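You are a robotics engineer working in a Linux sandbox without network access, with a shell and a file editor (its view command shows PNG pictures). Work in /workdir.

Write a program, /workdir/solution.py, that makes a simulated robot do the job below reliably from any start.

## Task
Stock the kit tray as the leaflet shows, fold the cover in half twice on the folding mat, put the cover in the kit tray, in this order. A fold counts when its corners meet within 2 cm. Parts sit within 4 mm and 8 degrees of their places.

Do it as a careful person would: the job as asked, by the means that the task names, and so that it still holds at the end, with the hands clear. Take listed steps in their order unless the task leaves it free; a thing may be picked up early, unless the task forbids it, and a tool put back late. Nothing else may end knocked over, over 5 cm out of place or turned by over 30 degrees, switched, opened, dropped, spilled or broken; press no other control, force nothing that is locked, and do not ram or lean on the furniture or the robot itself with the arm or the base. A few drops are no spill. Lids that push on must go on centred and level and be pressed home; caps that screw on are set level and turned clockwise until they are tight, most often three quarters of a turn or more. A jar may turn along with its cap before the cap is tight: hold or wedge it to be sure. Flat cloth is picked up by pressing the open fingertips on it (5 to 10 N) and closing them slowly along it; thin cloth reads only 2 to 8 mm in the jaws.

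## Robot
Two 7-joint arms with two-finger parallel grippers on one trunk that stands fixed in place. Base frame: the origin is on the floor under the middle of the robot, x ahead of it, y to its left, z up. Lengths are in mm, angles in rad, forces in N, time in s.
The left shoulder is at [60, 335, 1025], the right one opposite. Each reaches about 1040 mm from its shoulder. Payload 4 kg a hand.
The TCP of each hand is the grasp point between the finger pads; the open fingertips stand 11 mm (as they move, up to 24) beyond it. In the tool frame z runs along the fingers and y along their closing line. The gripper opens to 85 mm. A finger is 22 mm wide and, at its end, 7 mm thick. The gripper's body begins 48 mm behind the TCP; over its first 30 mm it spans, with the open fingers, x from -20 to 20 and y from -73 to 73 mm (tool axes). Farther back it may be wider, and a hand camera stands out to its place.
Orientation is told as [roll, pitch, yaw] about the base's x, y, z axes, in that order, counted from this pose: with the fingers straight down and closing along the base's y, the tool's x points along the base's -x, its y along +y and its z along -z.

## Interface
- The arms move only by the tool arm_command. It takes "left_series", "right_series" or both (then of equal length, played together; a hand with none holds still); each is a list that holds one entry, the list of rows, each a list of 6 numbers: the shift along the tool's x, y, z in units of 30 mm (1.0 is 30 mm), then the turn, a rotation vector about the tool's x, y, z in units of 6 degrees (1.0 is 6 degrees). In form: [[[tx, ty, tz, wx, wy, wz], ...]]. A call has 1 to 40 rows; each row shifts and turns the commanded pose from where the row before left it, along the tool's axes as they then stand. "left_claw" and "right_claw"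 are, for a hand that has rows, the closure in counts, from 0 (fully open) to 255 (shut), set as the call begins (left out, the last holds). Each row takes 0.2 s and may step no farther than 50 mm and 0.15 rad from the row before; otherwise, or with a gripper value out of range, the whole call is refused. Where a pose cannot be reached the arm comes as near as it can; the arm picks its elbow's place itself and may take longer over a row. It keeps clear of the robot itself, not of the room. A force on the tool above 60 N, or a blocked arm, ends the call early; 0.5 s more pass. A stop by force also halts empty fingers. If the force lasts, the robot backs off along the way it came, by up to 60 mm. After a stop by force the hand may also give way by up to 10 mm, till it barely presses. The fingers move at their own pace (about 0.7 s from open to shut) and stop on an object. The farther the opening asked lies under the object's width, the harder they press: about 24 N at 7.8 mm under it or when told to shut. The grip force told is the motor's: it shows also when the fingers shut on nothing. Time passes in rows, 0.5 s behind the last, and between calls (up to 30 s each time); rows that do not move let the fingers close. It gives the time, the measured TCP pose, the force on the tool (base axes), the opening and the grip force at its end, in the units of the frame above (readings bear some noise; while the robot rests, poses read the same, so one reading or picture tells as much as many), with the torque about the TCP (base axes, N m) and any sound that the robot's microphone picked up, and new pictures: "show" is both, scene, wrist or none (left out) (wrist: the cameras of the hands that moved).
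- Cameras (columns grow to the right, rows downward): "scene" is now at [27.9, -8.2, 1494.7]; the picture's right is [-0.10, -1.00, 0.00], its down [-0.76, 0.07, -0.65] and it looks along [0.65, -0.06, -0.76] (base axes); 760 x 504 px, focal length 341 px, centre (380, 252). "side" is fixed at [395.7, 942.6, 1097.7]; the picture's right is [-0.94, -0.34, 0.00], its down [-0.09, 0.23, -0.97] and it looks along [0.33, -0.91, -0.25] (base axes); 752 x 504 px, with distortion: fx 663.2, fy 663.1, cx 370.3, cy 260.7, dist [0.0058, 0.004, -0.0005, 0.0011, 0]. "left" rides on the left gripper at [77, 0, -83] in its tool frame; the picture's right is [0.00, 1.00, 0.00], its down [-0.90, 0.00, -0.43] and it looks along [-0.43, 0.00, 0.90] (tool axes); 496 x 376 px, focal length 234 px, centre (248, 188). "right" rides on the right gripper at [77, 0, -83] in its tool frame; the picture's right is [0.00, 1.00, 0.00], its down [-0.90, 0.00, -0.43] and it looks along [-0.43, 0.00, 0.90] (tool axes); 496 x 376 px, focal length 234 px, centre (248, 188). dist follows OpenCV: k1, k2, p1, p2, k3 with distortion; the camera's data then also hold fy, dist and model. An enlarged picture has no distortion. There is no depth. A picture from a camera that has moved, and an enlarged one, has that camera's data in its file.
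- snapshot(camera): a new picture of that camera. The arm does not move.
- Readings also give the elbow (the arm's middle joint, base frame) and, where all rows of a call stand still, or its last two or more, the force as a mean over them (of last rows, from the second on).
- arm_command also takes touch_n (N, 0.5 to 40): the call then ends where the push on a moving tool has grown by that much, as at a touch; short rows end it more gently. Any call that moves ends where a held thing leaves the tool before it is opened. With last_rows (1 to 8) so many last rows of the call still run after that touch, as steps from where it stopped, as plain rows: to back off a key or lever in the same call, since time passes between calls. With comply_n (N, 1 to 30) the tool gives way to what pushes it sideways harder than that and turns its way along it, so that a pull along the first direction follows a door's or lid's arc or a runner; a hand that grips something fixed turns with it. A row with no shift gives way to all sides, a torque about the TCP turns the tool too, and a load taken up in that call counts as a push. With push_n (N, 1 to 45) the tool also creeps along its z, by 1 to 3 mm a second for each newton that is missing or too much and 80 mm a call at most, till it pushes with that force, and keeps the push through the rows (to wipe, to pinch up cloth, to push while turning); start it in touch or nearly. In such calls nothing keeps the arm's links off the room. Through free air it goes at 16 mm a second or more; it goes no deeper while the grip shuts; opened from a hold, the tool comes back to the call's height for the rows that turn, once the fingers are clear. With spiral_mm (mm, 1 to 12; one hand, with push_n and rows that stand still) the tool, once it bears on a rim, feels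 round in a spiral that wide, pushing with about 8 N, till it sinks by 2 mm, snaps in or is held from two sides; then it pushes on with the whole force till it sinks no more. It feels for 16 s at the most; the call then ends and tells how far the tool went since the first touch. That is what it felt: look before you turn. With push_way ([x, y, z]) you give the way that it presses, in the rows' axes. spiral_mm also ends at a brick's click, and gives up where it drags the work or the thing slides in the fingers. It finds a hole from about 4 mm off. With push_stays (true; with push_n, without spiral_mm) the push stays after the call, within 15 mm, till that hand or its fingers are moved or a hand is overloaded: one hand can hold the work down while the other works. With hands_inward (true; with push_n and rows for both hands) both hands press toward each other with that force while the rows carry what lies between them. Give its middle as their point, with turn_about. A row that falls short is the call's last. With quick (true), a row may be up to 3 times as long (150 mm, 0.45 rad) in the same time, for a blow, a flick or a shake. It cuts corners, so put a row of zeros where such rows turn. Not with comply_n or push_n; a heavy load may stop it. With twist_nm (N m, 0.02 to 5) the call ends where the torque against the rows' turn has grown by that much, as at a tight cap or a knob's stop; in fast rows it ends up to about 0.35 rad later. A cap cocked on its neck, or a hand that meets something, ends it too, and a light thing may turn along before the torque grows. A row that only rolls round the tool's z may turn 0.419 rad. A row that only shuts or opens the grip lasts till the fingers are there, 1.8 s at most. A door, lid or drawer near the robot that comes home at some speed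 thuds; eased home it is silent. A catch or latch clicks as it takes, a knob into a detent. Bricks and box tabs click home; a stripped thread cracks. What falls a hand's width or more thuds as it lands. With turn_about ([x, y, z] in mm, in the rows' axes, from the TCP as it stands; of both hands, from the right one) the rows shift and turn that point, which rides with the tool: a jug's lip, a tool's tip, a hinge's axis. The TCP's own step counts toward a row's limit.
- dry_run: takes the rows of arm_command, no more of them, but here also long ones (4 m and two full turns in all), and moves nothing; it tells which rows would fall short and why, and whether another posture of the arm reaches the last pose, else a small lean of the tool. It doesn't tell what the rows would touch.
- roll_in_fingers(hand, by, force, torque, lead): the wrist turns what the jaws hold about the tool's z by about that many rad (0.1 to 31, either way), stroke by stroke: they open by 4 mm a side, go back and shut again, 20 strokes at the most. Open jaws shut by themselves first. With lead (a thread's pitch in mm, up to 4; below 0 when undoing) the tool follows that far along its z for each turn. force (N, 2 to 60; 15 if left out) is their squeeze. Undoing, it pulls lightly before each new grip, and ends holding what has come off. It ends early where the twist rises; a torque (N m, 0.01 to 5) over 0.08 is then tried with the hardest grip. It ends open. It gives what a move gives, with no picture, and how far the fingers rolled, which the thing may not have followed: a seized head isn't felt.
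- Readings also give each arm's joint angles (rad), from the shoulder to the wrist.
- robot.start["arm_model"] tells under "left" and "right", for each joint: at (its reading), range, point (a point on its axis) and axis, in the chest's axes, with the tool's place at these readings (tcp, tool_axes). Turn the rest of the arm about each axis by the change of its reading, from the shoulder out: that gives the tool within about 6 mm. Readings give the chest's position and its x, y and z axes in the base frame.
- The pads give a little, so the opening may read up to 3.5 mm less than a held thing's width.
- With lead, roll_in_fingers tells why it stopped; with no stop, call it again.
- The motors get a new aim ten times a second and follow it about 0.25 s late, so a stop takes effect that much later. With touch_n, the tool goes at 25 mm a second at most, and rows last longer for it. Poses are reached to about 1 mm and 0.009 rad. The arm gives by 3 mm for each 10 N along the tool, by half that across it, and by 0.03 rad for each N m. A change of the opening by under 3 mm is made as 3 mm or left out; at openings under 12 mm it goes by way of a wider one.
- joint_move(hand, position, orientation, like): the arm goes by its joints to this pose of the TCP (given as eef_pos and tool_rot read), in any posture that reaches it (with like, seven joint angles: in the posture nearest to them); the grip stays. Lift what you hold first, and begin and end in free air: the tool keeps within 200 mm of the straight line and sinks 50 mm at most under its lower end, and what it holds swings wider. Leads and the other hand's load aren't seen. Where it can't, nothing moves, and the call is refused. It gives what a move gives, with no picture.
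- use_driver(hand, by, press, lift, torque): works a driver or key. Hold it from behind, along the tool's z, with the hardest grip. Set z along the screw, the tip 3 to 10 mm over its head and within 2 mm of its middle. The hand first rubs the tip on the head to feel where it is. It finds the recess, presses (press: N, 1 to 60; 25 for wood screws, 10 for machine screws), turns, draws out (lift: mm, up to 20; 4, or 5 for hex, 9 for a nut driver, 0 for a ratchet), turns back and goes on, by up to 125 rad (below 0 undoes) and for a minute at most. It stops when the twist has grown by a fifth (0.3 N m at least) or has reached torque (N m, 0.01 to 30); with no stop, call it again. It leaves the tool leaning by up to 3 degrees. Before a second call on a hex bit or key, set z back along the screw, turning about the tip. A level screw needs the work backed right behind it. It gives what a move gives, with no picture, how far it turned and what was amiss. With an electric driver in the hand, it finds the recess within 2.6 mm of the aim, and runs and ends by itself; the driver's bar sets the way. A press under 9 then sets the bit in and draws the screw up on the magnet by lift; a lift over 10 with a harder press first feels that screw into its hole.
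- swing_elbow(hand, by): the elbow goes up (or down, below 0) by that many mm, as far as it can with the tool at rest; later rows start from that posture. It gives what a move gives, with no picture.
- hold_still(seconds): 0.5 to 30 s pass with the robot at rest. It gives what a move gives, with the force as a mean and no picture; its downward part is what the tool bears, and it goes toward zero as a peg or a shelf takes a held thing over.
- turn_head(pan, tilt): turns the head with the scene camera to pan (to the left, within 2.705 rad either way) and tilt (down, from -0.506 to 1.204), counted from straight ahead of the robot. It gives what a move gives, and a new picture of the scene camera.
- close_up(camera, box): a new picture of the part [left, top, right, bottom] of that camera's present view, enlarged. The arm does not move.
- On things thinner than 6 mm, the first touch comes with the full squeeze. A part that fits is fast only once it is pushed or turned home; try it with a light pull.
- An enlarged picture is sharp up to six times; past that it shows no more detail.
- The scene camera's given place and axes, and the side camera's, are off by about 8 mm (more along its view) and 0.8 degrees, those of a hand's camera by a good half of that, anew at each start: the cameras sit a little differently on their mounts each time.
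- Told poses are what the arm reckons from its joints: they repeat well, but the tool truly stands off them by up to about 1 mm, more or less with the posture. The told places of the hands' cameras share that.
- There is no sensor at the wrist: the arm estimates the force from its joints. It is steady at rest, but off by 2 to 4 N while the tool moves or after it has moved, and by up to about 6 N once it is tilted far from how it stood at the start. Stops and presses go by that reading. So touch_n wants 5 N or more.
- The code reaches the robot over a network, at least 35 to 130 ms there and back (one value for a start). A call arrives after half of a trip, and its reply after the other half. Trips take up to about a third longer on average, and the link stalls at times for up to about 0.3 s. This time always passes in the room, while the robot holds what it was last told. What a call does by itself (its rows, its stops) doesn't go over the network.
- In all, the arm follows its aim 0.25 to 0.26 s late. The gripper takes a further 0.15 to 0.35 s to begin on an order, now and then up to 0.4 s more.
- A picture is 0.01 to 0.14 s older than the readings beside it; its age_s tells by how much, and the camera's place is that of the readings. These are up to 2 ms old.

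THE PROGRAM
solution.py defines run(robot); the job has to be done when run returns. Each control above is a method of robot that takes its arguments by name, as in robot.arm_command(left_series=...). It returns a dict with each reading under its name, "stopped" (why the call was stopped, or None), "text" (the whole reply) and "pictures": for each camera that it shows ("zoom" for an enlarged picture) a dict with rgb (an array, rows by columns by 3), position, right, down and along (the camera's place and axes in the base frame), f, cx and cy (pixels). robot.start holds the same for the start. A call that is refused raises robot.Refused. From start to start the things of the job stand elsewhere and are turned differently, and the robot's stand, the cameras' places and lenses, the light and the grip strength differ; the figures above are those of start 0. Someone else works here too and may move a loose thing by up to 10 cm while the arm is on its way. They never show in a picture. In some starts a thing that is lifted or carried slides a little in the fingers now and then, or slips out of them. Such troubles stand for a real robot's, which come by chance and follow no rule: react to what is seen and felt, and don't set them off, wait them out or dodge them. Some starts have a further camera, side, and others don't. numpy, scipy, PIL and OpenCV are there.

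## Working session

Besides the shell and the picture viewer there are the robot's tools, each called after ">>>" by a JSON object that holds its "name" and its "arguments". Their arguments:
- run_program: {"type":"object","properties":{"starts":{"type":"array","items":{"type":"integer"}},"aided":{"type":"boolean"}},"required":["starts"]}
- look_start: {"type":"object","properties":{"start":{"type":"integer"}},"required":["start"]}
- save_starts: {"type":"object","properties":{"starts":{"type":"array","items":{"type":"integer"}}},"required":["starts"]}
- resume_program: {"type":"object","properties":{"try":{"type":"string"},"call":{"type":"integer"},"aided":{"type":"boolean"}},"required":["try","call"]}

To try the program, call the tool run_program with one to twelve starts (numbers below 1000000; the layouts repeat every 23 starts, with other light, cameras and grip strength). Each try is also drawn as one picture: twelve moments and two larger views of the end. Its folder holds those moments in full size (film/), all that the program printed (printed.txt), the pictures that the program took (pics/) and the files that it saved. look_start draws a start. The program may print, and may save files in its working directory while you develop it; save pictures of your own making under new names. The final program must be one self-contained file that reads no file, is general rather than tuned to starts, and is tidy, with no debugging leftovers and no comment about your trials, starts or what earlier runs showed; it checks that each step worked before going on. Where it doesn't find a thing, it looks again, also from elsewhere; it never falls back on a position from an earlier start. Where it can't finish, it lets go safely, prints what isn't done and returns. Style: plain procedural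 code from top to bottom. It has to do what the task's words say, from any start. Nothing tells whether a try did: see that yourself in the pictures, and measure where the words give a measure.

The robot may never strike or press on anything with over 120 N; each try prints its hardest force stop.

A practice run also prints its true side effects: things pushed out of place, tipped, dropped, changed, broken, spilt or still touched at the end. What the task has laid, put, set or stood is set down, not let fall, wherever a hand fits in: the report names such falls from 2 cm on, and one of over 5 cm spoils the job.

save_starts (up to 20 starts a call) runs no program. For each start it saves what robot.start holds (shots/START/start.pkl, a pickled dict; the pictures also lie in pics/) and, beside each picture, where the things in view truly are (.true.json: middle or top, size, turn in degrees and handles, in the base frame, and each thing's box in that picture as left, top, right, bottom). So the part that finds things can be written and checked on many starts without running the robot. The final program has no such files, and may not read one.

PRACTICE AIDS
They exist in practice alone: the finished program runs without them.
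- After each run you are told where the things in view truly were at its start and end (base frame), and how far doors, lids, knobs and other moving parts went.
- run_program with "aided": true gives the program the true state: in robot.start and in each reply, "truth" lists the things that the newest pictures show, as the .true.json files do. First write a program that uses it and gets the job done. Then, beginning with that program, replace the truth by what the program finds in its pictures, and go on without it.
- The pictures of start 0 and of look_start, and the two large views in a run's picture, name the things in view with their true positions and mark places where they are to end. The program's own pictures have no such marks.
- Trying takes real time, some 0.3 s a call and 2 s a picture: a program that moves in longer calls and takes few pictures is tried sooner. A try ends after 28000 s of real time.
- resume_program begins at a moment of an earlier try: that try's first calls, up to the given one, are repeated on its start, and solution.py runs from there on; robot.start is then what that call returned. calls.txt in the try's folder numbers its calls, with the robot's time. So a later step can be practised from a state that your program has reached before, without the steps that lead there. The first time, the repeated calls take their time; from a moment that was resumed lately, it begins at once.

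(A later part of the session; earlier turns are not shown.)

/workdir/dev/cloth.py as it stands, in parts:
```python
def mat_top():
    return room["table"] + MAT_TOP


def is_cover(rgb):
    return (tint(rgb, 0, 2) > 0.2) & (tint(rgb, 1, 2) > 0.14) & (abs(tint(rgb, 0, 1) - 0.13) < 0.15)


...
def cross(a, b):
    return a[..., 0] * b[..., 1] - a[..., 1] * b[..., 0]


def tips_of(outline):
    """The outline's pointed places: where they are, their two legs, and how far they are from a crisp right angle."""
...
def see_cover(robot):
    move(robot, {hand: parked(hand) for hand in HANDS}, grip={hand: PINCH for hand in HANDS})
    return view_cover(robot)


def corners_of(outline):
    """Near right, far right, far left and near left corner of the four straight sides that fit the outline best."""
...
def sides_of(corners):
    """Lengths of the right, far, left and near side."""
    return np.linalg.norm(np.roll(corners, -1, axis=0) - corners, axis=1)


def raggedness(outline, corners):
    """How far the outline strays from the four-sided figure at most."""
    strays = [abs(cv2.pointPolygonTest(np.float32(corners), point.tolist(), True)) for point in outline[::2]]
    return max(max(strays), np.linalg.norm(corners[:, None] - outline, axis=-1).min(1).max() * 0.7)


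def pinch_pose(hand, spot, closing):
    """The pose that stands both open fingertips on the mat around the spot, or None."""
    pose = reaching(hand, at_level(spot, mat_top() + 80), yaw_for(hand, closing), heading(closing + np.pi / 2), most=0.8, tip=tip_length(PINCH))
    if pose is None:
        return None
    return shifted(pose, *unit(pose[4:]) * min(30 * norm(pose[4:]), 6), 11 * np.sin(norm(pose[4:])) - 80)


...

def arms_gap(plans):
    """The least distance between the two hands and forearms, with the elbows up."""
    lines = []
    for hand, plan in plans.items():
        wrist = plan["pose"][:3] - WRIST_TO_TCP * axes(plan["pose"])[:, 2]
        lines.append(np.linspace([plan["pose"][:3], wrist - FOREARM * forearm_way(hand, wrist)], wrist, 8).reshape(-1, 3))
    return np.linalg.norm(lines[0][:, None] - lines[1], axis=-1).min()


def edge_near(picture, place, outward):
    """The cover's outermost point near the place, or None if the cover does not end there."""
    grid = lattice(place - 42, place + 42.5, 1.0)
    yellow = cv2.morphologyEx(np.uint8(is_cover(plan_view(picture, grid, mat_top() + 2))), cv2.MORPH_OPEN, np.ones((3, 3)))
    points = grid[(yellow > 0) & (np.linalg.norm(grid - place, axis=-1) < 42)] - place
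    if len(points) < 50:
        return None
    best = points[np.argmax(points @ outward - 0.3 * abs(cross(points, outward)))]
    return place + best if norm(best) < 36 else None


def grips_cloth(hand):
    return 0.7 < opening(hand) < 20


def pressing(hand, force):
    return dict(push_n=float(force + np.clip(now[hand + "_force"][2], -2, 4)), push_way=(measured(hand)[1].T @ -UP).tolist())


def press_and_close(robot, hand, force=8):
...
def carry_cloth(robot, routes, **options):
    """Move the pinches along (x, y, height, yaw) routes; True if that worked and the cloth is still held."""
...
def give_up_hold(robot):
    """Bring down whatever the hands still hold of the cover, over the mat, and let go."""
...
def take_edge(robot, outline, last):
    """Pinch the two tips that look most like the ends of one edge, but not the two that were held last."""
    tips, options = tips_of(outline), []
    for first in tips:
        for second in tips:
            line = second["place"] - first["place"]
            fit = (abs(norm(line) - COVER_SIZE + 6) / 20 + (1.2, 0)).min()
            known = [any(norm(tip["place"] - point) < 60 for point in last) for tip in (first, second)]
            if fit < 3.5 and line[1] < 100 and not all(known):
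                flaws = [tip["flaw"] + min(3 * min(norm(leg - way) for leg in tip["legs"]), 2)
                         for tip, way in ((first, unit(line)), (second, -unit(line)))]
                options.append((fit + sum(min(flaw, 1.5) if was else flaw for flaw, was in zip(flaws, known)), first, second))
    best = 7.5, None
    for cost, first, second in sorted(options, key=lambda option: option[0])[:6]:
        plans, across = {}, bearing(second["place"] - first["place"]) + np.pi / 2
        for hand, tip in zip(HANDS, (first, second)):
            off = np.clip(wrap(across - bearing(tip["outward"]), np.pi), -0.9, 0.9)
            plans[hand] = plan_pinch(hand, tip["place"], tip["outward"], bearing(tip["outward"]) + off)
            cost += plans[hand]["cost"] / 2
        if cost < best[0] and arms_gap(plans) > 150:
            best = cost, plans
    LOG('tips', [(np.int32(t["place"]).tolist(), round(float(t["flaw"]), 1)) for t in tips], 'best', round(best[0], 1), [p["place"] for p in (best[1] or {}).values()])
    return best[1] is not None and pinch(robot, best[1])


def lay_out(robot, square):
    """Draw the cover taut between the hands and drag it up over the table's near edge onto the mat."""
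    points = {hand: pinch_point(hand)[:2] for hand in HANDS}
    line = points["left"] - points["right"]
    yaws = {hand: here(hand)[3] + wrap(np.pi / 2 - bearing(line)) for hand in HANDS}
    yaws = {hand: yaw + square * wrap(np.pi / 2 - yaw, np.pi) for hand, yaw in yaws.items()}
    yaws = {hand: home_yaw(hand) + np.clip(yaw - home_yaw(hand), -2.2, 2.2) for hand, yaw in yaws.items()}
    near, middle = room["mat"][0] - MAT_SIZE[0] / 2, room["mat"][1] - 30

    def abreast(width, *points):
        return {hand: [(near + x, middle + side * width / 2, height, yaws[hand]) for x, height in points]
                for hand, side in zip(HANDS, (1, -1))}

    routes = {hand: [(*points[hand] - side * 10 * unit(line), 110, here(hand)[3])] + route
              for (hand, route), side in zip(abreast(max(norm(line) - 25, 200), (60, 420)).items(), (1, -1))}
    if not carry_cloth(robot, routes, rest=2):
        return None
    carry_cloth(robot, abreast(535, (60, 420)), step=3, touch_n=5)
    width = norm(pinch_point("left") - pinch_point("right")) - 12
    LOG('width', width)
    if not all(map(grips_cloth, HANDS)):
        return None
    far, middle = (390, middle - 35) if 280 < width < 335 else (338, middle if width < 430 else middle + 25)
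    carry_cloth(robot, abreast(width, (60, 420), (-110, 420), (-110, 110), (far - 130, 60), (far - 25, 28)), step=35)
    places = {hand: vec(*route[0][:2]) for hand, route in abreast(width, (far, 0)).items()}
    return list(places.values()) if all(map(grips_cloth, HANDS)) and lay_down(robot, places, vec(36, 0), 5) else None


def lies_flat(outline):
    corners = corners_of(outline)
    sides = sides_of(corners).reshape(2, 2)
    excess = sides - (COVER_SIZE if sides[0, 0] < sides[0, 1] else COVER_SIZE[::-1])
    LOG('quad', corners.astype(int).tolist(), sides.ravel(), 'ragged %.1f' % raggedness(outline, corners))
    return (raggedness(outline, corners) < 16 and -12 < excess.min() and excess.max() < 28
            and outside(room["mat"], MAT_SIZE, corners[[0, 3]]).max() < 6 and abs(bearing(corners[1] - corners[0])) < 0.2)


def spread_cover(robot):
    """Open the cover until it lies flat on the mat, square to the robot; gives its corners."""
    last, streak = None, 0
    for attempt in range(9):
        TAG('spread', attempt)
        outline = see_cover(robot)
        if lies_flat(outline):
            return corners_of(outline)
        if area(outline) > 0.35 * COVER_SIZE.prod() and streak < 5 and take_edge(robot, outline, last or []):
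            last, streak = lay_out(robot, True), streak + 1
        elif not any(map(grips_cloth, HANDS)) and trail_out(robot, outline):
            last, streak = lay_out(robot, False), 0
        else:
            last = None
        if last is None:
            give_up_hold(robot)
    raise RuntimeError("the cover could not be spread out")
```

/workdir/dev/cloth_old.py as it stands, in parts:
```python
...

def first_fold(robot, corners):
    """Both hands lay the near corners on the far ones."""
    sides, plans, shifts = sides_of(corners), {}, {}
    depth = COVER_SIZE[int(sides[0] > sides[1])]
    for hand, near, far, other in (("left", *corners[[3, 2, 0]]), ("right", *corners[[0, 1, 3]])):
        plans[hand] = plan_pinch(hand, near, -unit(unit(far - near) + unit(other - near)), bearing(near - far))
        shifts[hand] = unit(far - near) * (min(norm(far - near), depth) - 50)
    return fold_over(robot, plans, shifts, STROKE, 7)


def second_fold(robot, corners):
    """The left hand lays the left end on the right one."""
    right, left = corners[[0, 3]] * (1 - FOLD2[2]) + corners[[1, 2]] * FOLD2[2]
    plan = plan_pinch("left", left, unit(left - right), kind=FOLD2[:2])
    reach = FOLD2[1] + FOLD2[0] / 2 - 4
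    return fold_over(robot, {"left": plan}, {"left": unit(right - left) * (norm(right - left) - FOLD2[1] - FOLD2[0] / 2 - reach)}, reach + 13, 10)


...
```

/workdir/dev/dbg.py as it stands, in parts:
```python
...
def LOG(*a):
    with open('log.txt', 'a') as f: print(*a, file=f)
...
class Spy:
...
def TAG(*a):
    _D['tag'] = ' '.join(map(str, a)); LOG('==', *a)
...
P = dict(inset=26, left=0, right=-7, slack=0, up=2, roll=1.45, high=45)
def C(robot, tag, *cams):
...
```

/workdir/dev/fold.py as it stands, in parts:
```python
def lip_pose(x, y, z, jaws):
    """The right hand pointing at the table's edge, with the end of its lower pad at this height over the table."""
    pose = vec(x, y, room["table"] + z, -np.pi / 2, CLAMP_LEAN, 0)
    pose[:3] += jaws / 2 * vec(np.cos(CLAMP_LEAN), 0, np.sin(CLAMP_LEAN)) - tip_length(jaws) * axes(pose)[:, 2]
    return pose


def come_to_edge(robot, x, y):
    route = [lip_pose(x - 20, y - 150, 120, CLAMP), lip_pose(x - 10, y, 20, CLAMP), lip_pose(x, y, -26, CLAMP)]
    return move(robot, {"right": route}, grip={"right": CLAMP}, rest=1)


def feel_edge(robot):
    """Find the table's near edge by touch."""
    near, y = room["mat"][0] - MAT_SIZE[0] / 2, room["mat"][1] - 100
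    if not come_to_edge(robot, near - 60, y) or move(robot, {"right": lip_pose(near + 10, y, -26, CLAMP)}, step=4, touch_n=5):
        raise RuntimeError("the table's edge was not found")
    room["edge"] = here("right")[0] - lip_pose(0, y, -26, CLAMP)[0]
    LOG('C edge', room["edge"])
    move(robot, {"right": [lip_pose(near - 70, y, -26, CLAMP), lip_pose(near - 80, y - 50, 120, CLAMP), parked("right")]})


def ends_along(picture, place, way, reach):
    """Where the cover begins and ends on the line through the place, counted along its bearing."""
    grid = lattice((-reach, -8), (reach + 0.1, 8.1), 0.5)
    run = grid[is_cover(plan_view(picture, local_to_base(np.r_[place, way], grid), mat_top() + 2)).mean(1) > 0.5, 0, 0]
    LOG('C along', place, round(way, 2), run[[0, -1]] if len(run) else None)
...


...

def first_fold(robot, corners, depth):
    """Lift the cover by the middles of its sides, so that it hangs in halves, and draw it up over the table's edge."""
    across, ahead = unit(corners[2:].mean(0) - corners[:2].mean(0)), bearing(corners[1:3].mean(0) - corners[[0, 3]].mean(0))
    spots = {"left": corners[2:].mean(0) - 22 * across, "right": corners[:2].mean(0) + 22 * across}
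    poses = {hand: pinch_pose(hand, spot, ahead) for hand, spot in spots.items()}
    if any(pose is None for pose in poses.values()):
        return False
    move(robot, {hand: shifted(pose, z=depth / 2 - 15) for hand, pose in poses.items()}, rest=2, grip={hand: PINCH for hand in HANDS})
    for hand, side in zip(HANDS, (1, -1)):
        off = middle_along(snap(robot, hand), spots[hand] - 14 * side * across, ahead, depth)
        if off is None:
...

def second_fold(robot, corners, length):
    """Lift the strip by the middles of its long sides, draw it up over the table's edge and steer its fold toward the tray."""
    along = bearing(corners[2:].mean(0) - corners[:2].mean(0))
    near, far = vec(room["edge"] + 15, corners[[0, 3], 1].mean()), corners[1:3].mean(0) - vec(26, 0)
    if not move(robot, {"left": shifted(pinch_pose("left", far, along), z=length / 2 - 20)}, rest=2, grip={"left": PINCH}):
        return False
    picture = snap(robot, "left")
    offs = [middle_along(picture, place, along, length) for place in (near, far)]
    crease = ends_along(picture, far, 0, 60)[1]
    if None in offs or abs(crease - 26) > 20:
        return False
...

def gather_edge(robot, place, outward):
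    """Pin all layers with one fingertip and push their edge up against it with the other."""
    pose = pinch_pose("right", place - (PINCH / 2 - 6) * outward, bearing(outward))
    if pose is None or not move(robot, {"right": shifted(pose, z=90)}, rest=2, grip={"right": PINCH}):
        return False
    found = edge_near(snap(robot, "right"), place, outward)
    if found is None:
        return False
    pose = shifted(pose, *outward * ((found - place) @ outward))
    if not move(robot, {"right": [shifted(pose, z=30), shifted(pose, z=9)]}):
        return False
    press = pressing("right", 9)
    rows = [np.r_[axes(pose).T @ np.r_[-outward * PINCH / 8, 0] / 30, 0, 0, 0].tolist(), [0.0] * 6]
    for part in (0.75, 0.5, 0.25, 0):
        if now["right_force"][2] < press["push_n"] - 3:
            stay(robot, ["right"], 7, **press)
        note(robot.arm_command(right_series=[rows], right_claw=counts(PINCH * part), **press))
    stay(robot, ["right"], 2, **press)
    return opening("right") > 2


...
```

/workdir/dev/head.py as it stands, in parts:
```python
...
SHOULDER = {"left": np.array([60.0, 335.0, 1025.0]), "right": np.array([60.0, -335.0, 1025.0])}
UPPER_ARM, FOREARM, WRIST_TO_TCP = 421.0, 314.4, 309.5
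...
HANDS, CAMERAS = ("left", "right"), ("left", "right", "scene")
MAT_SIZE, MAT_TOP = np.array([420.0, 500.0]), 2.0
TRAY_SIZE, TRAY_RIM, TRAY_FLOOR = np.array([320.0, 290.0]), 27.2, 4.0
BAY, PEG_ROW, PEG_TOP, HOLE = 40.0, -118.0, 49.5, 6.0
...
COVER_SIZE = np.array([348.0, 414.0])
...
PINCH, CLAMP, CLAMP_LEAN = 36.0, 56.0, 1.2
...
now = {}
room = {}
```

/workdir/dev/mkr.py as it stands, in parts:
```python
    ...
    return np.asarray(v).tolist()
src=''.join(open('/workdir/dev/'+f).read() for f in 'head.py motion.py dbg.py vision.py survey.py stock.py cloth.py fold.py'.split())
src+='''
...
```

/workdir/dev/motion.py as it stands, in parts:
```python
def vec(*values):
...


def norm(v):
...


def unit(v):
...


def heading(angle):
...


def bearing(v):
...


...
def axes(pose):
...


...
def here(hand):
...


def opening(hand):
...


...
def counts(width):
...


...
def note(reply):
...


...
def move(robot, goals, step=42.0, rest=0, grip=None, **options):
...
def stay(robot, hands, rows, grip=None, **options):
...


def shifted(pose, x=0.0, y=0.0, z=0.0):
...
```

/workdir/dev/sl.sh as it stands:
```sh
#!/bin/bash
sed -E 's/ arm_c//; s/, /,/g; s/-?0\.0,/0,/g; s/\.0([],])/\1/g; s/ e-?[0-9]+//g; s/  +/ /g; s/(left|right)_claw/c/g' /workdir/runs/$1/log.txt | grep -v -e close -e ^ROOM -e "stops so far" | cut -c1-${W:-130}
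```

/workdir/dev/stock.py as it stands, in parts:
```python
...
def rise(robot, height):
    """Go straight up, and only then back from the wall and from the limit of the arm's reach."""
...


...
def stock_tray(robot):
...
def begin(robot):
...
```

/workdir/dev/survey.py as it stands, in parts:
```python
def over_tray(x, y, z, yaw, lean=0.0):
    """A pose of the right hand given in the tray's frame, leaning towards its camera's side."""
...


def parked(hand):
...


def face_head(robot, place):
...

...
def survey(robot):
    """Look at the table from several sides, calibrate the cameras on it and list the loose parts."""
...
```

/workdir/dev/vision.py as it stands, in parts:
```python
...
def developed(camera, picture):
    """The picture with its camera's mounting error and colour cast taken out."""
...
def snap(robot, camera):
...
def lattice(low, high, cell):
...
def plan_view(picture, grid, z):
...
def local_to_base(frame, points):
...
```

```bash
cd /workdir/dev; cp cloth.py cloth_032.py; cp fold.py fold_032.py; python - <<'E'
import re
def sub(f,a,b,n=1):
    s=open(f).read(); assert s.count(a)>=1,(f,a); open(f,'w').write(s.replace(a,b)) 
c='cloth.py'
s=open(c).read()
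i=s.index('def arms_gap'); j=s.index('def grips_cloth')
s=s[:i]+'''def arms_gap(plans):
    """How far the nearer hand stays to its own side of the other arm, seen from above."""
    wrists = {hand: plan["pose"][:3] - WRIST_TO_TCP * axes(plan["pose"])[:, 2] for hand, plan in plans.items()}
    near, far = sorted(HANDS, key=lambda hand: wrists[hand][0])
    return cross(unit((wrists[far] - SHOULDER[far])[:2]), wrists[near] - SHOULDER[far]) * (1 if near == "left" else -1)


def cover_patch(picture, grid):
    """Which points of the grid show the largest piece of the cover, leaving out its dim reflections."""
    view = plan_view(picture, grid, mat_top() + 2)
    yellow = is_cover(view)
    if yellow.any():
        yellow &= view[..., 1] > 0.45 * np.percentile(view[yellow, 1], 75)
    count, labels, stats, _ = cv2.connectedComponentsWithStats(cv2.morphologyEx(np.uint8(yellow), cv2.MORPH_OPEN, np.ones((3, 3))))
    return labels == 1 + np.argmax(stats[1:, 4]) if count > 1 else labels > 0


def edge_near(picture, place, outward):
    """The cover's outermost point near the place, or None if the cover does not end there."""
    grid = lattice(place - 42, place + 42.5, 1.0)
    points = grid[cover_patch(picture, grid) & (np.linalg.norm(grid - place, axis=-1) < 42)] - place
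    if len(points) < 50:
        return None
    best = points[np.argmax(points @ outward - 0.3 * abs(cross(points, outward)))]
    return place + best if norm(best) < 36 else None


'''+s[j:]
open(c,'w').write(s)
sub(c,'''    tips, options = tips_of(outline), []
''','''    tips, options = tips_of(outline), []
    short_cost = 3.2 if last and norm(last[0] - last[1]) < 340 else 1.8
''')
sub(c,'''fit = (abs(norm(line) - COVER_SIZE + 6) / 20 + (1.2, 0)).min()''','''fit = (abs(norm(line) - COVER_SIZE + 6) / 20 + (short_cost, 0)).min()''')
sub(c,'''    best = 7.5, None''','''    best = 8.0, None''')
sub(c,'''arms_gap(plans) > 150''','''arms_gap(plans) > 165''')
sub(c,'''room["mat"][0] - MAT_SIZE[0] / 2, room["mat"][1] - 30''','''room["mat"][0] - MAT_SIZE[0] / 2, min(room["mat"][1] - 30, 215)''')
sub(c,'''    far, middle = (390, middle - 35) if 280 < width < 335 else (338, middle if width < 430 else middle + 25)''',
'''    far, middle = (392, min(room["mat"][1] + 130, 270)) if 280 < width < 340 else (338, middle if width < 430 else middle + 25)''')
s=open(c).read()
i=s.index('def lies_flat'); j=s.index('def spread_cover')
s=s[:i]+'''def lies_flat(outline):
    corners = corners_of(outline)
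    excess = sides_of(corners).reshape(2, 2) - COVER_SIZE
    LOG('quad', corners.astype(int).tolist(), excess.ravel(), 'ragged %.1f' % raggedness(outline, corners))
    return (raggedness(outline, corners) < 20 and -18 < excess.min() and excess.max() < 28
            and corners[:, 0].min() > room["edge"] and abs(bearing(corners[1] - corners[0])) < 0.2)


'''+s[j:]
sub_=s.replace('square to the robot; gives','with a long side toward the robot; gives')
open(c,'w').write(sub_)

f='fold.py'
sub(f,'''lip_pose(x - 20, y - 150, 120, CLAMP), lip_pose(x - 10, y, 20''','''lip_pose(x - 20, max(y - 150, -30), 120, CLAMP), lip_pose(x - 10, y, 20''')
sub(f,'''room["mat"][1] - 100
''','''max(room["mat"][1] - 100, 90)
''')
sub(f,'''lip_pose(near - 80, y - 50, 120, CLAMP)''','''lip_pose(near - 80, y - 50, 120, CLAMP)''')
sub(f,'''def first_fold(robot, corners, depth):''','''def first_fold(robot, corners):''')
sub(f,'''    across, ahead = unit(''','''    depth = COVER_SIZE[0]
    across, ahead = unit(''')
sub(f,'''def second_fold(robot, corners, length):''','''def second_fold(robot, corners):''')
sub(f,'''    along = bearing(corners[2:].mean(0) - corners[:2].mean(0))''','''    length, along = COVER_SIZE[1], bearing(corners[2:].mean(0) - corners[:2].mean(0))''')
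s=open(f).read()
i=s.index('def gather_edge')
s=s[:i]+'''def gather_fold(robot, corners):
    """Pin the packet with one fingertip and push the middle of its fold up against it with the other."""
    outward, bite = unit(corners[:2].mean(0) - corners[2:].mean(0)), P['bite']
    along, fold = bearing(outward) + np.pi / 2, vec(corners[:, 0].mean(), corners[:2, 1].mean())
    pose = pinch_pose("right", fold - (bite / 2 - 6) * outward - 8 * heading(along), bearing(outward))
    if pose is None or not move(robot, {"right": shifted(pose, z=90)}, rest=2, grip={"right": bite}):
        return False
    picture = snap(robot, "right")
    offs = [ends_along(picture, fold + side * heading(along), bearing(outward), 40)[1] for side in (30, 55)]
    far_side = ends_along(picture, fold - 90 * outward, along, 130)[1]
    if max(np.abs(offs)) > 14 or abs(far_side - COVER_SIZE[0] / 4) > 16:
        return False
    pose = shifted(pose, *outward * offs[0])
    if not move(robot, {"right": [shifted(pose, z=30), shifted(pose, z=9)]}):
        return False
    press = pressing("right", 9)
    rows = [np.r_[axes(pose).T @ np.r_[-outward * bite / 8, 0] / 30, 0, 0, 0].tolist(), [0.0] * 6]
    for part in (0.75, 0.5, 0.25, 0):
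        if now["right_force"][2] < press["push_n"] - 3:
            stay(robot, ["right"], 7, **press)
        note(robot.arm_command(right_series=[rows], right_claw=counts(bite * part), **press))
    stay(robot, ["right"], 2, **press)
    return opening("right") > 2


def stow_cover(robot, corners):
    """Take the folded cover by the middle of its fold and draw it, held low, over the rim into the tray's large bay."""
    if not gather_fold(robot, corners):
        return False
    C(robot, 'gathered', 'right')
    rim, start = TRAY_SIZE[1] / 2, here("right")
    route = [(*local_to_base(room["tray"], (BAY - 4, y)), height, room["tray"][2] - np.pi)
             for y, height in ((rim + 50, 42), (rim - 30, 42), (rim - 110, 25), (-62, 16), (-82, 14))]
    if not move(robot, {"right": [shifted(start, z=12), shifted(start, y=-50, z=12)]}, step=8):
        return False
    C(robot, 'low', 't')
    if not carry_cloth(robot, {"right": route}, step=15):
        return False
    C(robot, 'in', 't')
    stay(robot, ["right"], 3, grip={"right": 26})
    rise(robot, 150)
    return True


def is_rectangle(outline, size):
    corners = corners_of(outline)
    excess = sides_of(corners).reshape(2, 2) - size
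    LOG('C quad', corners.astype(int).tolist(), excess.ravel(), 'ragged %.1f' % raggedness(outline, corners))
    return raggedness(outline, corners) < 35 and np.abs(excess).max() < 30


def fold_cover(robot):
    """Spread the cover and fold it twice; gives the packet's corners, or None."""
    corners = spread_cover(robot)
    C(robot, 'flat')
    TAG('fold 1')
    if not first_fold(robot, corners):
        return None
    outline = see_cover(robot); C(robot, 'strip')
    if not is_rectangle(outline, COVER_SIZE / (2, 1)):
        return None
    TAG('fold 2')
    if not second_fold(robot, corners_of(outline)):
        return None
    outline = see_cover(robot); C(robot, 'packet')
    return corners_of(outline) if is_rectangle(outline, COVER_SIZE / 2) else None
'''
open(f,'w').write(s)
E
cat > exp7.py <<'E'


def run(robot):
    robot = Spy(robot); begin(robot)
    k = int(abs(now['left_eef_pos'][1] * 10 + now['right_eef_pos'][2] * 10))
    P.update(right=-4, left=0.5, bite=(55, 59)[k % 2])
    try:
        survey(robot)
        LOG('ROOM', {k: v for k, v in room.items() if k not in ('arm_model', 'scene')})
        LOG('C MODE', P)
        stock_tray(robot)
        TAG('edge')
        move(robot, {hand: parked(hand) for hand in HANDS})
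        feel_edge(robot)
        room["scene"] = developed("scene", face_head(robot, room["mat"][:2] - vec(0, 100)))
        LOG('ROOM', {k: v for k, v in room.items() if k not in ('arm_model', 'scene')})
        for attempt in range(2):
            packet = fold_cover(robot)
            if packet is not None:
                break
            print('fold failed'); give_up_hold(robot)
        else:
            return
        TAG('stow')
        if not stow_cover(robot, packet):
            print('stow failed'); stay(robot, ['right'], 3, grip={'right': 30}); rise(robot, 150)
        move(robot, {'right': over_tray(-120, 0, 300, -np.pi, 0.3)}, rest=2, grip={'right': 85})
        C(robot, 'end', 'right')
    except RuntimeError as e:
        print('not done', e)
E
cd ..; W=200 dev/sl.sh 035_start8 | grep -E '^C' | cut -c1-170; dev/mk.sh dev/head.py dev/motion.py dev/dbg.py dev/vision.py dev/survey.py dev/stock.py dev/cloth.py dev/fold.py dev/exp7.py
```

```text
C along [814.48 15.74] -1.58 [-30. 0.5]
C gathered 6.6 [789. 65. 750.] [[-97,150,10],[-95,145,1],[-90,152,2],[-93,151,2]] [3,6,8,9,10,10]
C lift 4.9 [786. 67. 753.] [[-94,149,10],[-91,143,1],[-87,151,1],[-90,150,2]] [3,7,8,9,11,11]
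C low 3.8 [789. 16. 760.] [[-86,157,10],[-84,152,1],[-79,159,2],[-81,158,2]] [2,6,8,9,10,10]
C high 3.8 [ 822. -104. 784.] [[-104,138,11],[-102,132,1],[-98,141,2],[-100,139,2]] [2,7,9,9,11,11]
C end 4.5 [ 823. -400. 759.] [[-91,156,14],[-82,161,5],[-82,161,6],[-87,157,5]] [1,6,6,9,13,13]
C open 26.2 [ 824. -401. 758.] [[-92,157,13],[-83,162,4],[-83,162,6],[-88,158,4]] [2,6,6,9,12,13]
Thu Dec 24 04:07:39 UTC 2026
```

>>> {"name": "run_program", "arguments": {"starts": [39,47,43,32,44,26,27,28,29,30,34,35], "aided": true}}

```text
start 39: the program ran to its end; ended at 565 s after 311 calls; force stops 0; side effects: wkit cover is still touched; picture: runs/036_start39/film.png
truly, at the start (base frame, mm): thread spool middle [566.0, -448.0, 773.0], turned 49.0 degrees; webbing coil middle [543.0, -212.0, 752.0], turned -106.0 degrees; piping reel middle [752.0, -212.0, 752.0], turned 132.0 degrees; webbing coil middle [565.0, -528.0, 752.0], turned 67.0 degrees; piping reel middle [558.0, -320.0, 752.0], turned 136.0 degrees; tack box middle [570.0, -678.0, 762.0], turned -79.0 degrees; cover middle [656.0, 75.0, 763.0], its own corners [[756.0, 109.0, 744.0], [692.0, -17.0, 743.0], [668.0, 51.0, 795.0], [538.0, 203.0, 743.0]], 29% lying open; kit tray top [818.0, -448.0, 744.0], turned -90.0 degrees; kit tray middle [778.0, -448.0, 765.0], turned -90.0 degrees
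truly, at the end (base frame, mm): thread spool middle [660.0, -339.0, 777.0], turned 52.0 degrees; webbing coil middle [659.0, -412.0, 781.0], turned -103.0 degrees; piping reel middle [660.0, -484.0, 781.0], turned 135.0 degrees; webbing coil middle [659.0, -411.0, 756.0], turned 61.0 degrees; piping reel middle [659.0, -484.0, 756.0], turned 131.0 degrees; tack box middle [659.0, -556.0, 766.0], turned -90.0 degrees; cover middle [796.0, 94.0, 755.0], its own corners [[599.0, 168.0, 744.0], [834.0, -162.0, 742.0], [668.0, 44.0, 754.0], [883.0, 330.0, 821.0]], 57% lying open; folding mat top [718.0, 92.0, 742.0], turned -90.0 degrees; kit tray top [818.0, -448.0, 744.0], turned -90.0 degrees; leaflet middle [1071.0, -413.0, 873.0], turned -89.0 degrees; kit tray middle [778.0, -448.0, 765.0], turned -90.0 degrees
not done the cover could not be spread out

start 47: the program ran to its end; ended at 474 s after 280 calls; force stops 0; side effects: none; picture: runs/036_start47/film.png
truly, at the start (base frame, mm): thread spool middle [567.0, -433.0, 773.0], turned 112.0 degrees; webbing coil middle [657.0, -196.0, 752.0], turned 8.0 degrees; piping reel middle [560.0, -214.0, 752.0], turned -111.0 degrees; webbing coil middle [526.0, -599.0, 752.0], turned 162.0 degrees; piping reel middle [558.0, -349.0, 752.0], turned 47.0 degrees; tack box middle [632.0, -630.0, 762.0], turned 128.0 degrees; cover middle [684.0, 142.0, 766.0], its own corners [[754.0, 195.0, 743.0], [732.0, 60.0, 743.0], [674.0, 114.0, 801.0], [604.0, 206.0, 743.0]], 20% lying open; kit tray top [818.0, -398.0, 744.0], turned -90.0 degrees; kit tray middle [778.0, -398.0, 765.0], turned -90.0 degrees
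truly, at the end (base frame, mm): thread spool middle [660.0, -291.0, 777.0], turned 115.0 degrees; webbing coil middle [660.0, -362.0, 756.0], turned 2.0 degrees; piping reel middle [660.0, -434.0, 781.0], turned -107.0 degrees; webbing coil middle [661.0, -362.0, 781.0], turned 165.0 degrees; piping reel middle [660.0, -435.0, 756.0], turned 41.0 degrees; tack box middle [660.0, -506.0, 766.0], turned 90.0 degrees; cover middle [811.0, -405.0, 749.0], its own corners [[718.0, -307.0, 748.0], [723.0, -331.0, 762.0], [722.0, -312.0, 753.0], [717.0, -318.0, 750.0]], 25% lying open; folding mat top [718.0, 142.0, 742.0], turned -90.0 degrees; kit tray top [818.0, -398.0, 744.0], turned -90.0 degrees; kit tray middle [778.0, -398.0, 765.0], turned -90.0 degrees

start 43: the program ran to its end; ended at 504 s after 299 calls; force stops 0; side effects: none; picture: runs/036_start43/film.png
truly, at the start (base frame, mm): thread spool middle [569.0, -408.0, 773.0], turned -30.0 degrees; webbing coil middle [547.0, -51.0, 752.0], turned -69.0 degrees; piping reel middle [668.0, -39.0, 752.0], turned 165.0 degrees; webbing coil middle [703.0, -496.0, 752.0], turned -110.0 degrees; piping reel middle [531.0, -322.0, 752.0], turned 84.0 degrees; tack box middle [530.0, -502.0, 762.0], turned -10.0 degrees; cover middle [678.0, 377.0, 765.0], its own corners [[758.0, 426.0, 743.0], [731.0, 289.0, 743.0], [718.0, 347.0, 799.0], [596.0, 438.0, 743.0]], 24% lying open; folding mat top [718.0, 292.0, 742.0], turned -90.0 degrees; kit tray top [818.0, -248.0, 744.0], turned -90.0 degrees; kit tray middle [778.0, -248.0, 765.0], turned -90.0 degrees
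truly, at the end (base frame, mm): thread spool middle [659.0, -139.0, 777.0], turned -26.0 degrees; webbing coil middle [661.0, -211.0, 756.0], turned -71.0 degrees; piping reel middle [661.0, -284.0, 781.0], turned 168.0 degrees; webbing coil middle [660.0, -213.0, 781.0], turned -107.0 degrees; piping reel middle [661.0, -283.0, 756.0], turned 76.0 degrees; tack box middle [659.0, -356.0, 766.0], turned -90.0 degrees; cover middle [622.0, 36.0, 760.0], its own corners [[764.0, 160.0, 756.0], [583.0, 15.0, 741.0], [483.0, -95.0, 742.0], [504.0, -7.0, 755.0]], 24% lying open; folding mat top [718.0, 292.0, 742.0], turned -90.0 degrees; kit tray top [818.0, -248.0, 744.0], turned -90.0 degrees; kit tray middle [778.0, -248.0, 765.0], turned -90.0 degrees
not done the cover could not be spread out

start 32: the program ran to its end; ended at 577 s after 310 calls; force stops 0; side effects: none; picture: runs/036_start32/film.png
truly, at the start (base frame, mm): thread spool middle [617.0, -517.0, 773.0], turned -146.0 degrees; webbing coil middle [641.0, -26.0, 752.0], turned 90.0 degrees; piping reel middle [550.0, -13.0, 752.0], turned -76.0 degrees; webbing coil middle [538.0, -298.0, 752.0], turned 94.0 degrees; piping reel middle [573.0, -184.0, 752.0], turned -177.0 degrees; tack box middle [629.0, -442.0, 762.0], turned -70.0 degrees; cover middle [704.0, 271.0, 765.0], its own corners [[793.0, 312.0, 743.0], [772.0, 178.0, 743.0], [733.0, 254.0, 792.0], [623.0, 354.0, 743.0]], 23% lying open; kit tray top [818.0, -248.0, 744.0], turned -90.0 degrees; kit tray middle [778.0, -248.0, 765.0], turned -90.0 degrees
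truly, at the end (base frame, mm): thread spool middle [659.0, -140.0, 777.0], turned -158.0 degrees; webbing coil middle [661.0, -211.0, 781.0], turned 93.0 degrees; piping reel middle [660.0, -283.0, 781.0], turned -73.0 degrees; webbing coil middle [661.0, -211.0, 756.0], turned 89.0 degrees; piping reel middle [661.0, -283.0, 756.0], turned -168.0 degrees; tack box middle [661.0, -356.0, 766.0], turned -90.0 degrees; cover middle [783.0, 254.0, 745.0], its own corners [[587.0, 440.0, 748.0], [694.0, 44.0, 745.0], [915.0, 96.0, 745.0], [939.0, 444.0, 751.0]], 81% lying open; folding mat top [718.0, 292.0, 742.0], turned -90.0 degrees; kit tray top [818.0, -248.0, 744.0], turned -90.0 degrees; leaflet middle [1066.0, -254.0, 873.0], turned -93.0 degrees; kit tray middle [778.0, -248.0, 765.0], turned -90.0 degrees
not done the cover could not be spread out

start 44: the program ran to its end; ended at 111 s after 88 calls; force stops 0; side effects: none; picture: runs/036_start44/film.png
truly, at the start (base frame, mm): thread spool middle [607.0, -534.0, 773.0], turned -93.0 degrees; webbing coil middle [640.0, -23.0, 752.0], turned 90.0 degrees; piping reel middle [565.0, -142.0, 752.0], turned -94.0 degrees; webbing coil middle [557.0, -305.0, 752.0], turned 178.0 degrees; piping reel middle [534.0, -221.0, 752.0], turned -144.0 degrees; tack box middle [603.0, -450.0, 762.0], turned 177.0 degrees; cover middle [674.0, 373.0, 763.0], its own corners [[758.0, 374.0, 743.0], [680.0, 270.0, 743.0], [698.0, 325.0, 791.0], [619.0, 486.0, 743.0]], 22% lying open; folding mat top [718.0, 292.0, 742.0], turned -90.0 degrees; kit tray top [818.0, -248.0, 744.0], turned -90.0 degrees; kit tray middle [778.0, -248.0, 765.0], turned -90.0 degrees
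truly, at the end (base frame, mm): thread spool middle [663.0, -309.0, 762.0], turned -97.0 degrees; webbing coil middle [640.0, -23.0, 752.0], turned 90.0 degrees; piping reel middle [565.0, -142.0, 752.0], turned -94.0 degrees; webbing coil middle [557.0, -305.0, 752.0], turned 178.0 degrees; piping reel middle [534.0, -221.0, 752.0], turned -144.0 degrees; tack box middle [603.0, -450.0, 762.0], turned 177.0 degrees; cover middle [674.0, 373.0, 763.0], its own corners [[758.0, 374.0, 743.0], [680.0, 270.0, 743.0], [698.0, 325.0, 791.0], [619.0, 486.0, 743.0]], 22% lying open; folding mat top [718.0, 292.0, 742.0], turned -90.0 degrees; kit tray top [818.0, -248.0, 744.0], turned -90.0 degrees; kit tray middle [778.0, -248.0, 765.0], turned -90.0 degrees; leaflet middle [1054.0, -235.0, 873.0], turned -91.0 degrees
not done the spool could not be put into the tray

start 26: the program ran to its end; ended at 624 s after 365 calls; force stops 0; side effects: none; picture: runs/036_start26/film.png
truly, at the start (base frame, mm): thread spool middle [541.0, -358.0, 773.0], turned -116.0 degrees; webbing coil middle [523.0, -107.0, 752.0], turned -27.0 degrees; piping reel middle [715.0, -144.0, 752.0], turned 146.0 degrees; webbing coil middle [568.0, -454.0, 752.0], turned -96.0 degrees; piping reel middle [541.0, -241.0, 752.0], turned -134.0 degrees; tack box middle [635.0, -614.0, 762.0], turned 100.0 degrees; cover middle [712.0, 245.0, 764.0], its own corners [[803.0, 256.0, 743.0], [725.0, 140.0, 743.0], [714.0, 213.0, 799.0], [670.0, 354.0, 743.0]], 24% lying open; folding mat top [718.0, 192.0, 742.0], turned -90.0 degrees; kit tray top [818.0, -348.0, 744.0], turned -90.0 degrees; kit tray middle [778.0, -348.0, 765.0], turned -90.0 degrees
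truly, at the end (base frame, mm): thread spool middle [661.0, -239.0, 777.0], turned -113.0 degrees; webbing coil middle [661.0, -311.0, 781.0], turned -24.0 degrees; piping reel middle [661.0, -384.0, 781.0], turned 150.0 degrees; webbing coil middle [661.0, -311.0, 756.0], turned -102.0 degrees; piping reel middle [660.0, -383.0, 756.0], turned 179.0 degrees; tack box middle [663.0, -457.0, 766.0], turned 90.0 degrees; cover middle [554.0, 191.0, 742.0], its own corners [[473.0, -17.0, 750.0], [481.0, 389.0, 732.0], [484.0, 400.0, 726.0], [484.0, -8.0, 733.0]], 50% lying open; folding mat top [718.0, 192.0, 742.0], turned -90.0 degrees; kit tray top [818.0, -348.0, 744.0], turned -90.0 degrees; kit tray middle [778.0, -348.0, 765.0], turned -90.0 degrees
fold failed
fold failed

start 27: the program ran to its end; ended at 573 s after 301 calls; force stops 0; side effects: none; picture: runs/036_start27/film.png
truly, at the start (base frame, mm): thread spool middle [567.0, -376.0, 773.0], turned -73.0 degrees; webbing coil middle [543.0, -77.0, 753.0], turned -52.0 degrees; piping reel middle [667.0, -143.0, 752.0], turned -61.0 degrees; webbing coil middle [544.0, -477.0, 752.0], turned 25.0 degrees; piping reel middle [557.0, -186.0, 752.0], turned -105.0 degrees; tack box middle [597.0, -603.0, 762.0], turned -168.0 degrees; cover middle [674.0, 211.0, 766.0], its own corners [[754.0, 263.0, 743.0], [749.0, 127.0, 743.0], [750.0, 202.0, 787.0], [582.0, 270.0, 743.0]], 24% lying open; kit tray top [818.0, -348.0, 744.0], turned -90.0 degrees; kit tray middle [778.0, -348.0, 765.0], turned -90.0 degrees
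truly, at the end (base frame, mm): thread spool middle [661.0, -239.0, 777.0], turned -69.0 degrees; webbing coil middle [661.0, -311.0, 781.0], turned -49.0 degrees; piping reel middle [660.0, -384.0, 781.0], turned -60.0 degrees; webbing coil middle [661.0, -311.0, 756.0], turned 19.0 degrees; piping reel middle [660.0, -383.0, 756.0], turned -110.0 degrees; tack box middle [661.0, -455.0, 766.0], turned 90.0 degrees; cover middle [739.0, 287.0, 743.0], its own corners [[956.0, 443.0, 741.0], [556.0, 468.0, 751.0], [517.0, 123.0, 743.0], [933.0, 99.0, 743.0]], 97% lying open; folding mat top [718.0, 192.0, 742.0], turned -90.0 degrees; kit tray top [818.0, -348.0, 744.0], turned -90.0 degrees; leaflet middle [1069.0, -324.0, 873.0], turned -89.0 degrees
not done the cover could not be spread out

start 28: the program ran to its end; ended at 552 s after 305 calls; force stops 0; side effects: none; picture: runs/036_start28/film.png
truly, at the start (base frame, mm): thread spool middle [564.0, -357.0, 773.0], turned -162.0 degrees; webbing coil middle [645.0, -83.0, 753.0], turned 154.0 degrees; piping reel middle [569.0, -175.0, 752.0], turned -106.0 degrees; webbing coil middle [586.0, -555.0, 752.0], turned 106.0 degrees; piping reel middle [550.0, -273.0, 752.0], turned -70.0 degrees; tack box middle [535.0, -439.0, 762.0], turned 150.0 degrees; cover middle [679.0, 269.0, 765.0], its own corners [[768.0, 279.0, 743.0], [693.0, 167.0, 743.0], [706.0, 221.0, 779.0], [645.0, 421.0, 743.0]], 24% lying open; folding mat top [718.0, 192.0, 742.0], turned -90.0 degrees; kit tray top [818.0, -348.0, 744.0], turned -90.0 degrees; kit tray middle [778.0, -348.0, 765.0], turned -90.0 degrees
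truly, at the end (base frame, mm): thread spool middle [661.0, -240.0, 777.0], turned -159.0 degrees; webbing coil middle [661.0, -311.0, 781.0], turned 157.0 degrees; piping reel middle [660.0, -383.0, 756.0], turned -111.0 degrees; webbing coil middle [660.0, -311.0, 756.0], turned 101.0 degrees; piping reel middle [660.0, -383.0, 781.0], turned -66.0 degrees; tack box middle [659.0, -455.0, 766.0], turned 90.0 degrees; cover middle [694.0, 163.0, 744.0], its own corners [[878.0, -35.0, 743.0], [867.0, 357.0, 745.0], [520.0, 371.0, 743.0], [531.0, -35.0, 753.0]], 97% lying open; folding mat top [718.0, 192.0, 742.0], turned -90.0 degrees; kit tray top [818.0, -348.0, 744.0], turned -90.0 degrees; kit tray middle [778.0, -348.0, 765.0], turned -90.0 degrees; leaflet middle [1059.0, -336.0, 873.0], turned -90.0 degrees
not done the cover could not be spread out

start 29: the program ran to its end; ended at 576 s after 333 calls; force stops 0; side effects: none; picture: runs/036_start29/film.png
truly, at the start (base frame, mm): thread spool middle [571.0, -280.0, 773.0], turned 165.0 degrees; webbing coil middle [546.0, -72.0, 754.0], turned 170.0 degrees; piping reel middle [564.0, -202.0, 752.0], turned 96.0 degrees; webbing coil middle [565.0, -393.0, 752.0], turned -99.0 degrees; piping reel middle [719.0, -145.0, 752.0], turned 79.0 degrees; tack box middle [615.0, -622.0, 762.0], turned 85.0 degrees; cover middle [666.0, 175.0, 764.0], its own corners [[763.0, 180.0, 743.0], [676.0, 77.0, 743.0], [688.0, 103.0, 776.0], [675.0, 334.0, 743.0]], 24% lying open; kit tray top [818.0, -348.0, 744.0], turned -90.0 degrees; kit tray middle [778.0, -348.0, 765.0], turned -90.0 degrees
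truly, at the end (base frame, mm): thread spool middle [661.0, -241.0, 777.0], turned 168.0 degrees; webbing coil middle [661.0, -311.0, 781.0], turned -171.0 degrees; piping reel middle [661.0, -384.0, 781.0], turned 101.0 degrees; webbing coil middle [661.0, -312.0, 756.0], turned -105.0 degrees; piping reel middle [660.0, -384.0, 756.0], turned 75.0 degrees; tack box middle [658.0, -456.0, 766.0], turned 90.0 degrees; cover middle [814.0, -368.0, 750.0], its own corners [[731.0, -272.0, 751.0], [722.0, -278.0, 747.0], [720.0, -271.0, 745.0], [728.0, -291.0, 753.0]], 25% lying open; folding mat top [718.0, 192.0, 742.0], turned -90.0 degrees; kit tray top [818.0, -348.0, 744.0], turned -90.0 degrees; kit tray middle [778.0, -348.0, 765.0], turned -90.0 degrees

start 30: the program ran to its end; ended at 561 s after 336 calls; force stops 0; side effects: none; picture: runs/036_start30/film.png
truly, at the start (base frame, mm): thread spool middle [624.0, -535.0, 773.0], turned 140.0 degrees; webbing coil middle [547.0, -82.0, 752.0], turned 168.0 degrees; piping reel middle [730.0, -52.0, 752.0], turned 36.0 degrees; webbing coil middle [549.0, -569.0, 752.0], turned 12.0 degrees; piping reel middle [559.0, -190.0, 752.0], turned 18.0 degrees; tack box middle [526.0, -433.0, 762.0], turned -82.0 degrees; cover middle [698.0, 254.0, 765.0], its own corners [[785.0, 289.0, 743.0], [751.0, 159.0, 743.0], [726.0, 219.0, 788.0], [634.0, 323.0, 743.0]], 21% lying open; kit tray top [818.0, -298.0, 744.0], turned -90.0 degrees; kit tray middle [778.0, -298.0, 765.0], turned -90.0 degrees
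truly, at the end (base frame, mm): thread spool middle [660.0, -189.0, 777.0], turned 144.0 degrees; webbing coil middle [660.0, -261.0, 756.0], turned 163.0 degrees; piping reel middle [661.0, -334.0, 781.0], turned 39.0 degrees; webbing coil middle [660.0, -261.0, 781.0], turned 3.0 degrees; piping reel middle [660.0, -333.0, 756.0], turned 17.0 degrees; tack box middle [660.0, -406.0, 766.0], turned -90.0 degrees; cover middle [817.0, -313.0, 750.0], its own corners [[734.0, -222.0, 752.0], [727.0, -218.0, 745.0], [735.0, -213.0, 746.0], [738.0, -214.0, 748.0]], 24% lying open; folding mat top [718.0, 242.0, 742.0], turned -90.0 degrees; kit tray top [818.0, -298.0, 744.0], turned -90.0 degrees; kit tray middle [778.0, -298.0, 765.0], turned -90.0 degrees

start 34: the program ran to its end; ended at 492 s after 294 calls; force stops 0; side effects: none; picture: runs/036_start34/film.png
truly, at the start (base frame, mm): thread spool middle [510.0, -126.0, 773.0], turned -164.0 degrees; webbing coil middle [669.0, -123.0, 752.0], turned 0.0 degrees; piping reel middle [588.0, -147.0, 752.0], turned -96.0 degrees; webbing coil middle [564.0, -449.0, 752.0], turned 155.0 degrees; piping reel middle [559.0, -267.0, 752.0], turned -110.0 degrees; tack box middle [578.0, -564.0, 762.0], turned -10.0 degrees; cover middle [675.0, 274.0, 764.0], its own corners [[758.0, 306.0, 743.0], [704.0, 183.0, 743.0], [708.0, 241.0, 784.0], [574.0, 354.0, 743.0]], 23% lying open; folding mat top [718.0, 192.0, 742.0], turned -90.0 degrees; kit tray top [818.0, -348.0, 744.0], turned -90.0 degrees; kit tray middle [778.0, -348.0, 765.0], turned -90.0 degrees
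truly, at the end (base frame, mm): thread spool middle [660.0, -240.0, 777.0], turned -162.0 degrees; webbing coil middle [659.0, -312.0, 781.0], turned 5.0 degrees; piping reel middle [661.0, -384.0, 781.0], turned -81.0 degrees; webbing coil middle [660.0, -312.0, 756.0], turned 149.0 degrees; piping reel middle [660.0, -384.0, 756.0], turned -115.0 degrees; tack box middle [661.0, -455.0, 766.0], turned -90.0 degrees; cover middle [809.0, -369.0, 749.0], its own corners [[732.0, -290.0, 753.0], [717.0, -289.0, 766.0], [708.0, -303.0, 775.0], [731.0, -274.0, 750.0]], 25% lying open; folding mat top [718.0, 192.0, 742.0], turned -90.0 degrees; kit tray top [818.0, -348.0, 744.0], turned -90.0 degrees; kit tray middle [778.0, -348.0, 765.0], turned -90.0 degrees

start 35: the program ran to its end; ended at 201 s after 176 calls; force stops 0; side effects: none; picture: runs/036_start35/film.png
truly, at the start (base frame, mm): thread spool middle [537.0, -358.0, 773.0], turned -9.0 degrees; webbing coil middle [527.0, -58.0, 752.0], turned 22.0 degrees; piping reel middle [688.0, -75.0, 752.0], turned 138.0 degrees; webbing coil middle [567.0, -142.0, 752.0], turned 39.0 degrees; piping reel middle [552.0, -231.0, 752.0], turned -59.0 degrees; tack box middle [565.0, -494.0, 762.0], turned -70.0 degrees; cover middle [681.0, 249.0, 764.0], its own corners [[769.0, 273.0, 743.0], [726.0, 149.0, 743.0], [694.0, 200.0, 783.0], [612.0, 357.0, 756.0]], 22% lying open; kit tray top [818.0, -298.0, 744.0], turned -90.0 degrees; kit tray middle [778.0, -298.0, 765.0], turned -90.0 degrees
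truly, at the end (base frame, mm): thread spool middle [660.0, -189.0, 777.0], turned -6.0 degrees; webbing coil middle [661.0, -262.0, 781.0], turned 25.0 degrees; piping reel middle [661.0, -333.0, 781.0], turned 141.0 degrees; webbing coil middle [661.0, -261.0, 756.0], turned 37.0 degrees; piping reel middle [660.0, -334.0, 756.0], turned -64.0 degrees; tack box middle [659.0, -384.0, 778.0], turned 0.0 degrees; cover middle [681.0, 249.0, 764.0], its own corners [[769.0, 273.0, 743.0], [726.0, 149.0, 743.0], [694.0, 200.0, 783.0], [612.0, 357.0, 756.0]], 22% lying open; kit tray top [818.0, -298.0, 744.0], turned -90.0 degrees; kit tray middle [778.0, -298.0, 765.0], turned -90.0 degrees; leaflet middle [1059.0, -290.0, 873.0], turned -90.0 degrees
not done the box could not be put into the tray
```

```bash
cd /workdir; for d in runs/036_*; do r=$(basename $d); echo "--- $r $(grep -c '^== spread' $d/log.txt) rounds; $(grep -c -E '^== (spool|coil|reel|box)' $d/log.txt) picks; $(cat $d/printed.txt | head -3 | tr '\n' ';')"; W=200 dev/sl.sh $r | grep -E '^C (strip|packet|in|end)' | sed -E 's/#[0-9]+ //; s/\[\[.*\]\]//' | tr '\n' ' '; echo; done
```

```text
--- 036_start26 9 rounds; 8 picks; fold failed;fold failed;
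C strip 36.4 36.4  [10,21,401,405,411,415] C strip 35.5 36.4  [12,22,397,406,408,417] 
--- 036_start27 9 rounds; 6 picks; not done the cover could not be spread out;

--- 036_start28 9 rounds; 6 picks; not done the cover could not be spread out;

--- 036_start29 6 rounds; 8 picks; 
C strip 36.4 35.6  [13,19,403,408,412,417] C packet 36.0 36.4  [4,6,10,15,17,18] C in 36.0 6.8  [7,11,12,15,19,22] C end 36.0 85.1  [7,11,12,15,19,22] 
--- 036_start30 5 rounds; 8 picks; 
C strip 36.9 36.4  [5,6,409,412,414,417] C packet 36.4 36.4  [2,5,8,14,15,16] C in 36.4 3.6  [4,9,9,11,11,11] C end 36.4 85.3  [3,9,9,10,10,12] 
--- 036_start32 9 rounds; 6 picks; not done the cover could not be spread out;

--- 036_start34 5 rounds; 7 picks; 
C strip 36.4 36.4  [13,18,395,397,412,414] C packet 36.0 36.4  [13,20,20,22,33,39] C in 36.0 6.5  [16,18,19,26,35,44] C end 36.0 85.2  [16,18,19,26,35,44] 
--- 036_start35 0 rounds; 11 picks; not done the box could not be put into the tray;

--- 036_start39 9 rounds; 6 picks; not done the cover could not be spread out;

--- 036_start43 9 rounds; 7 picks; not done the cover could not be spread out;

--- 036_start44 0 rounds; 6 picks; not done the spool could not be put into the tray;

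--- 036_start47 4 rounds; 7 picks; 
C strip 36.4 36.0  [11,18,409,410,417,418] C packet 36.0 36.4  [5,15,17,17,17,19] C in 36.0 3.2  [7,9,11,20,21,30] C end 36.0 84.8  [8,8,11,18,21,28] 
```

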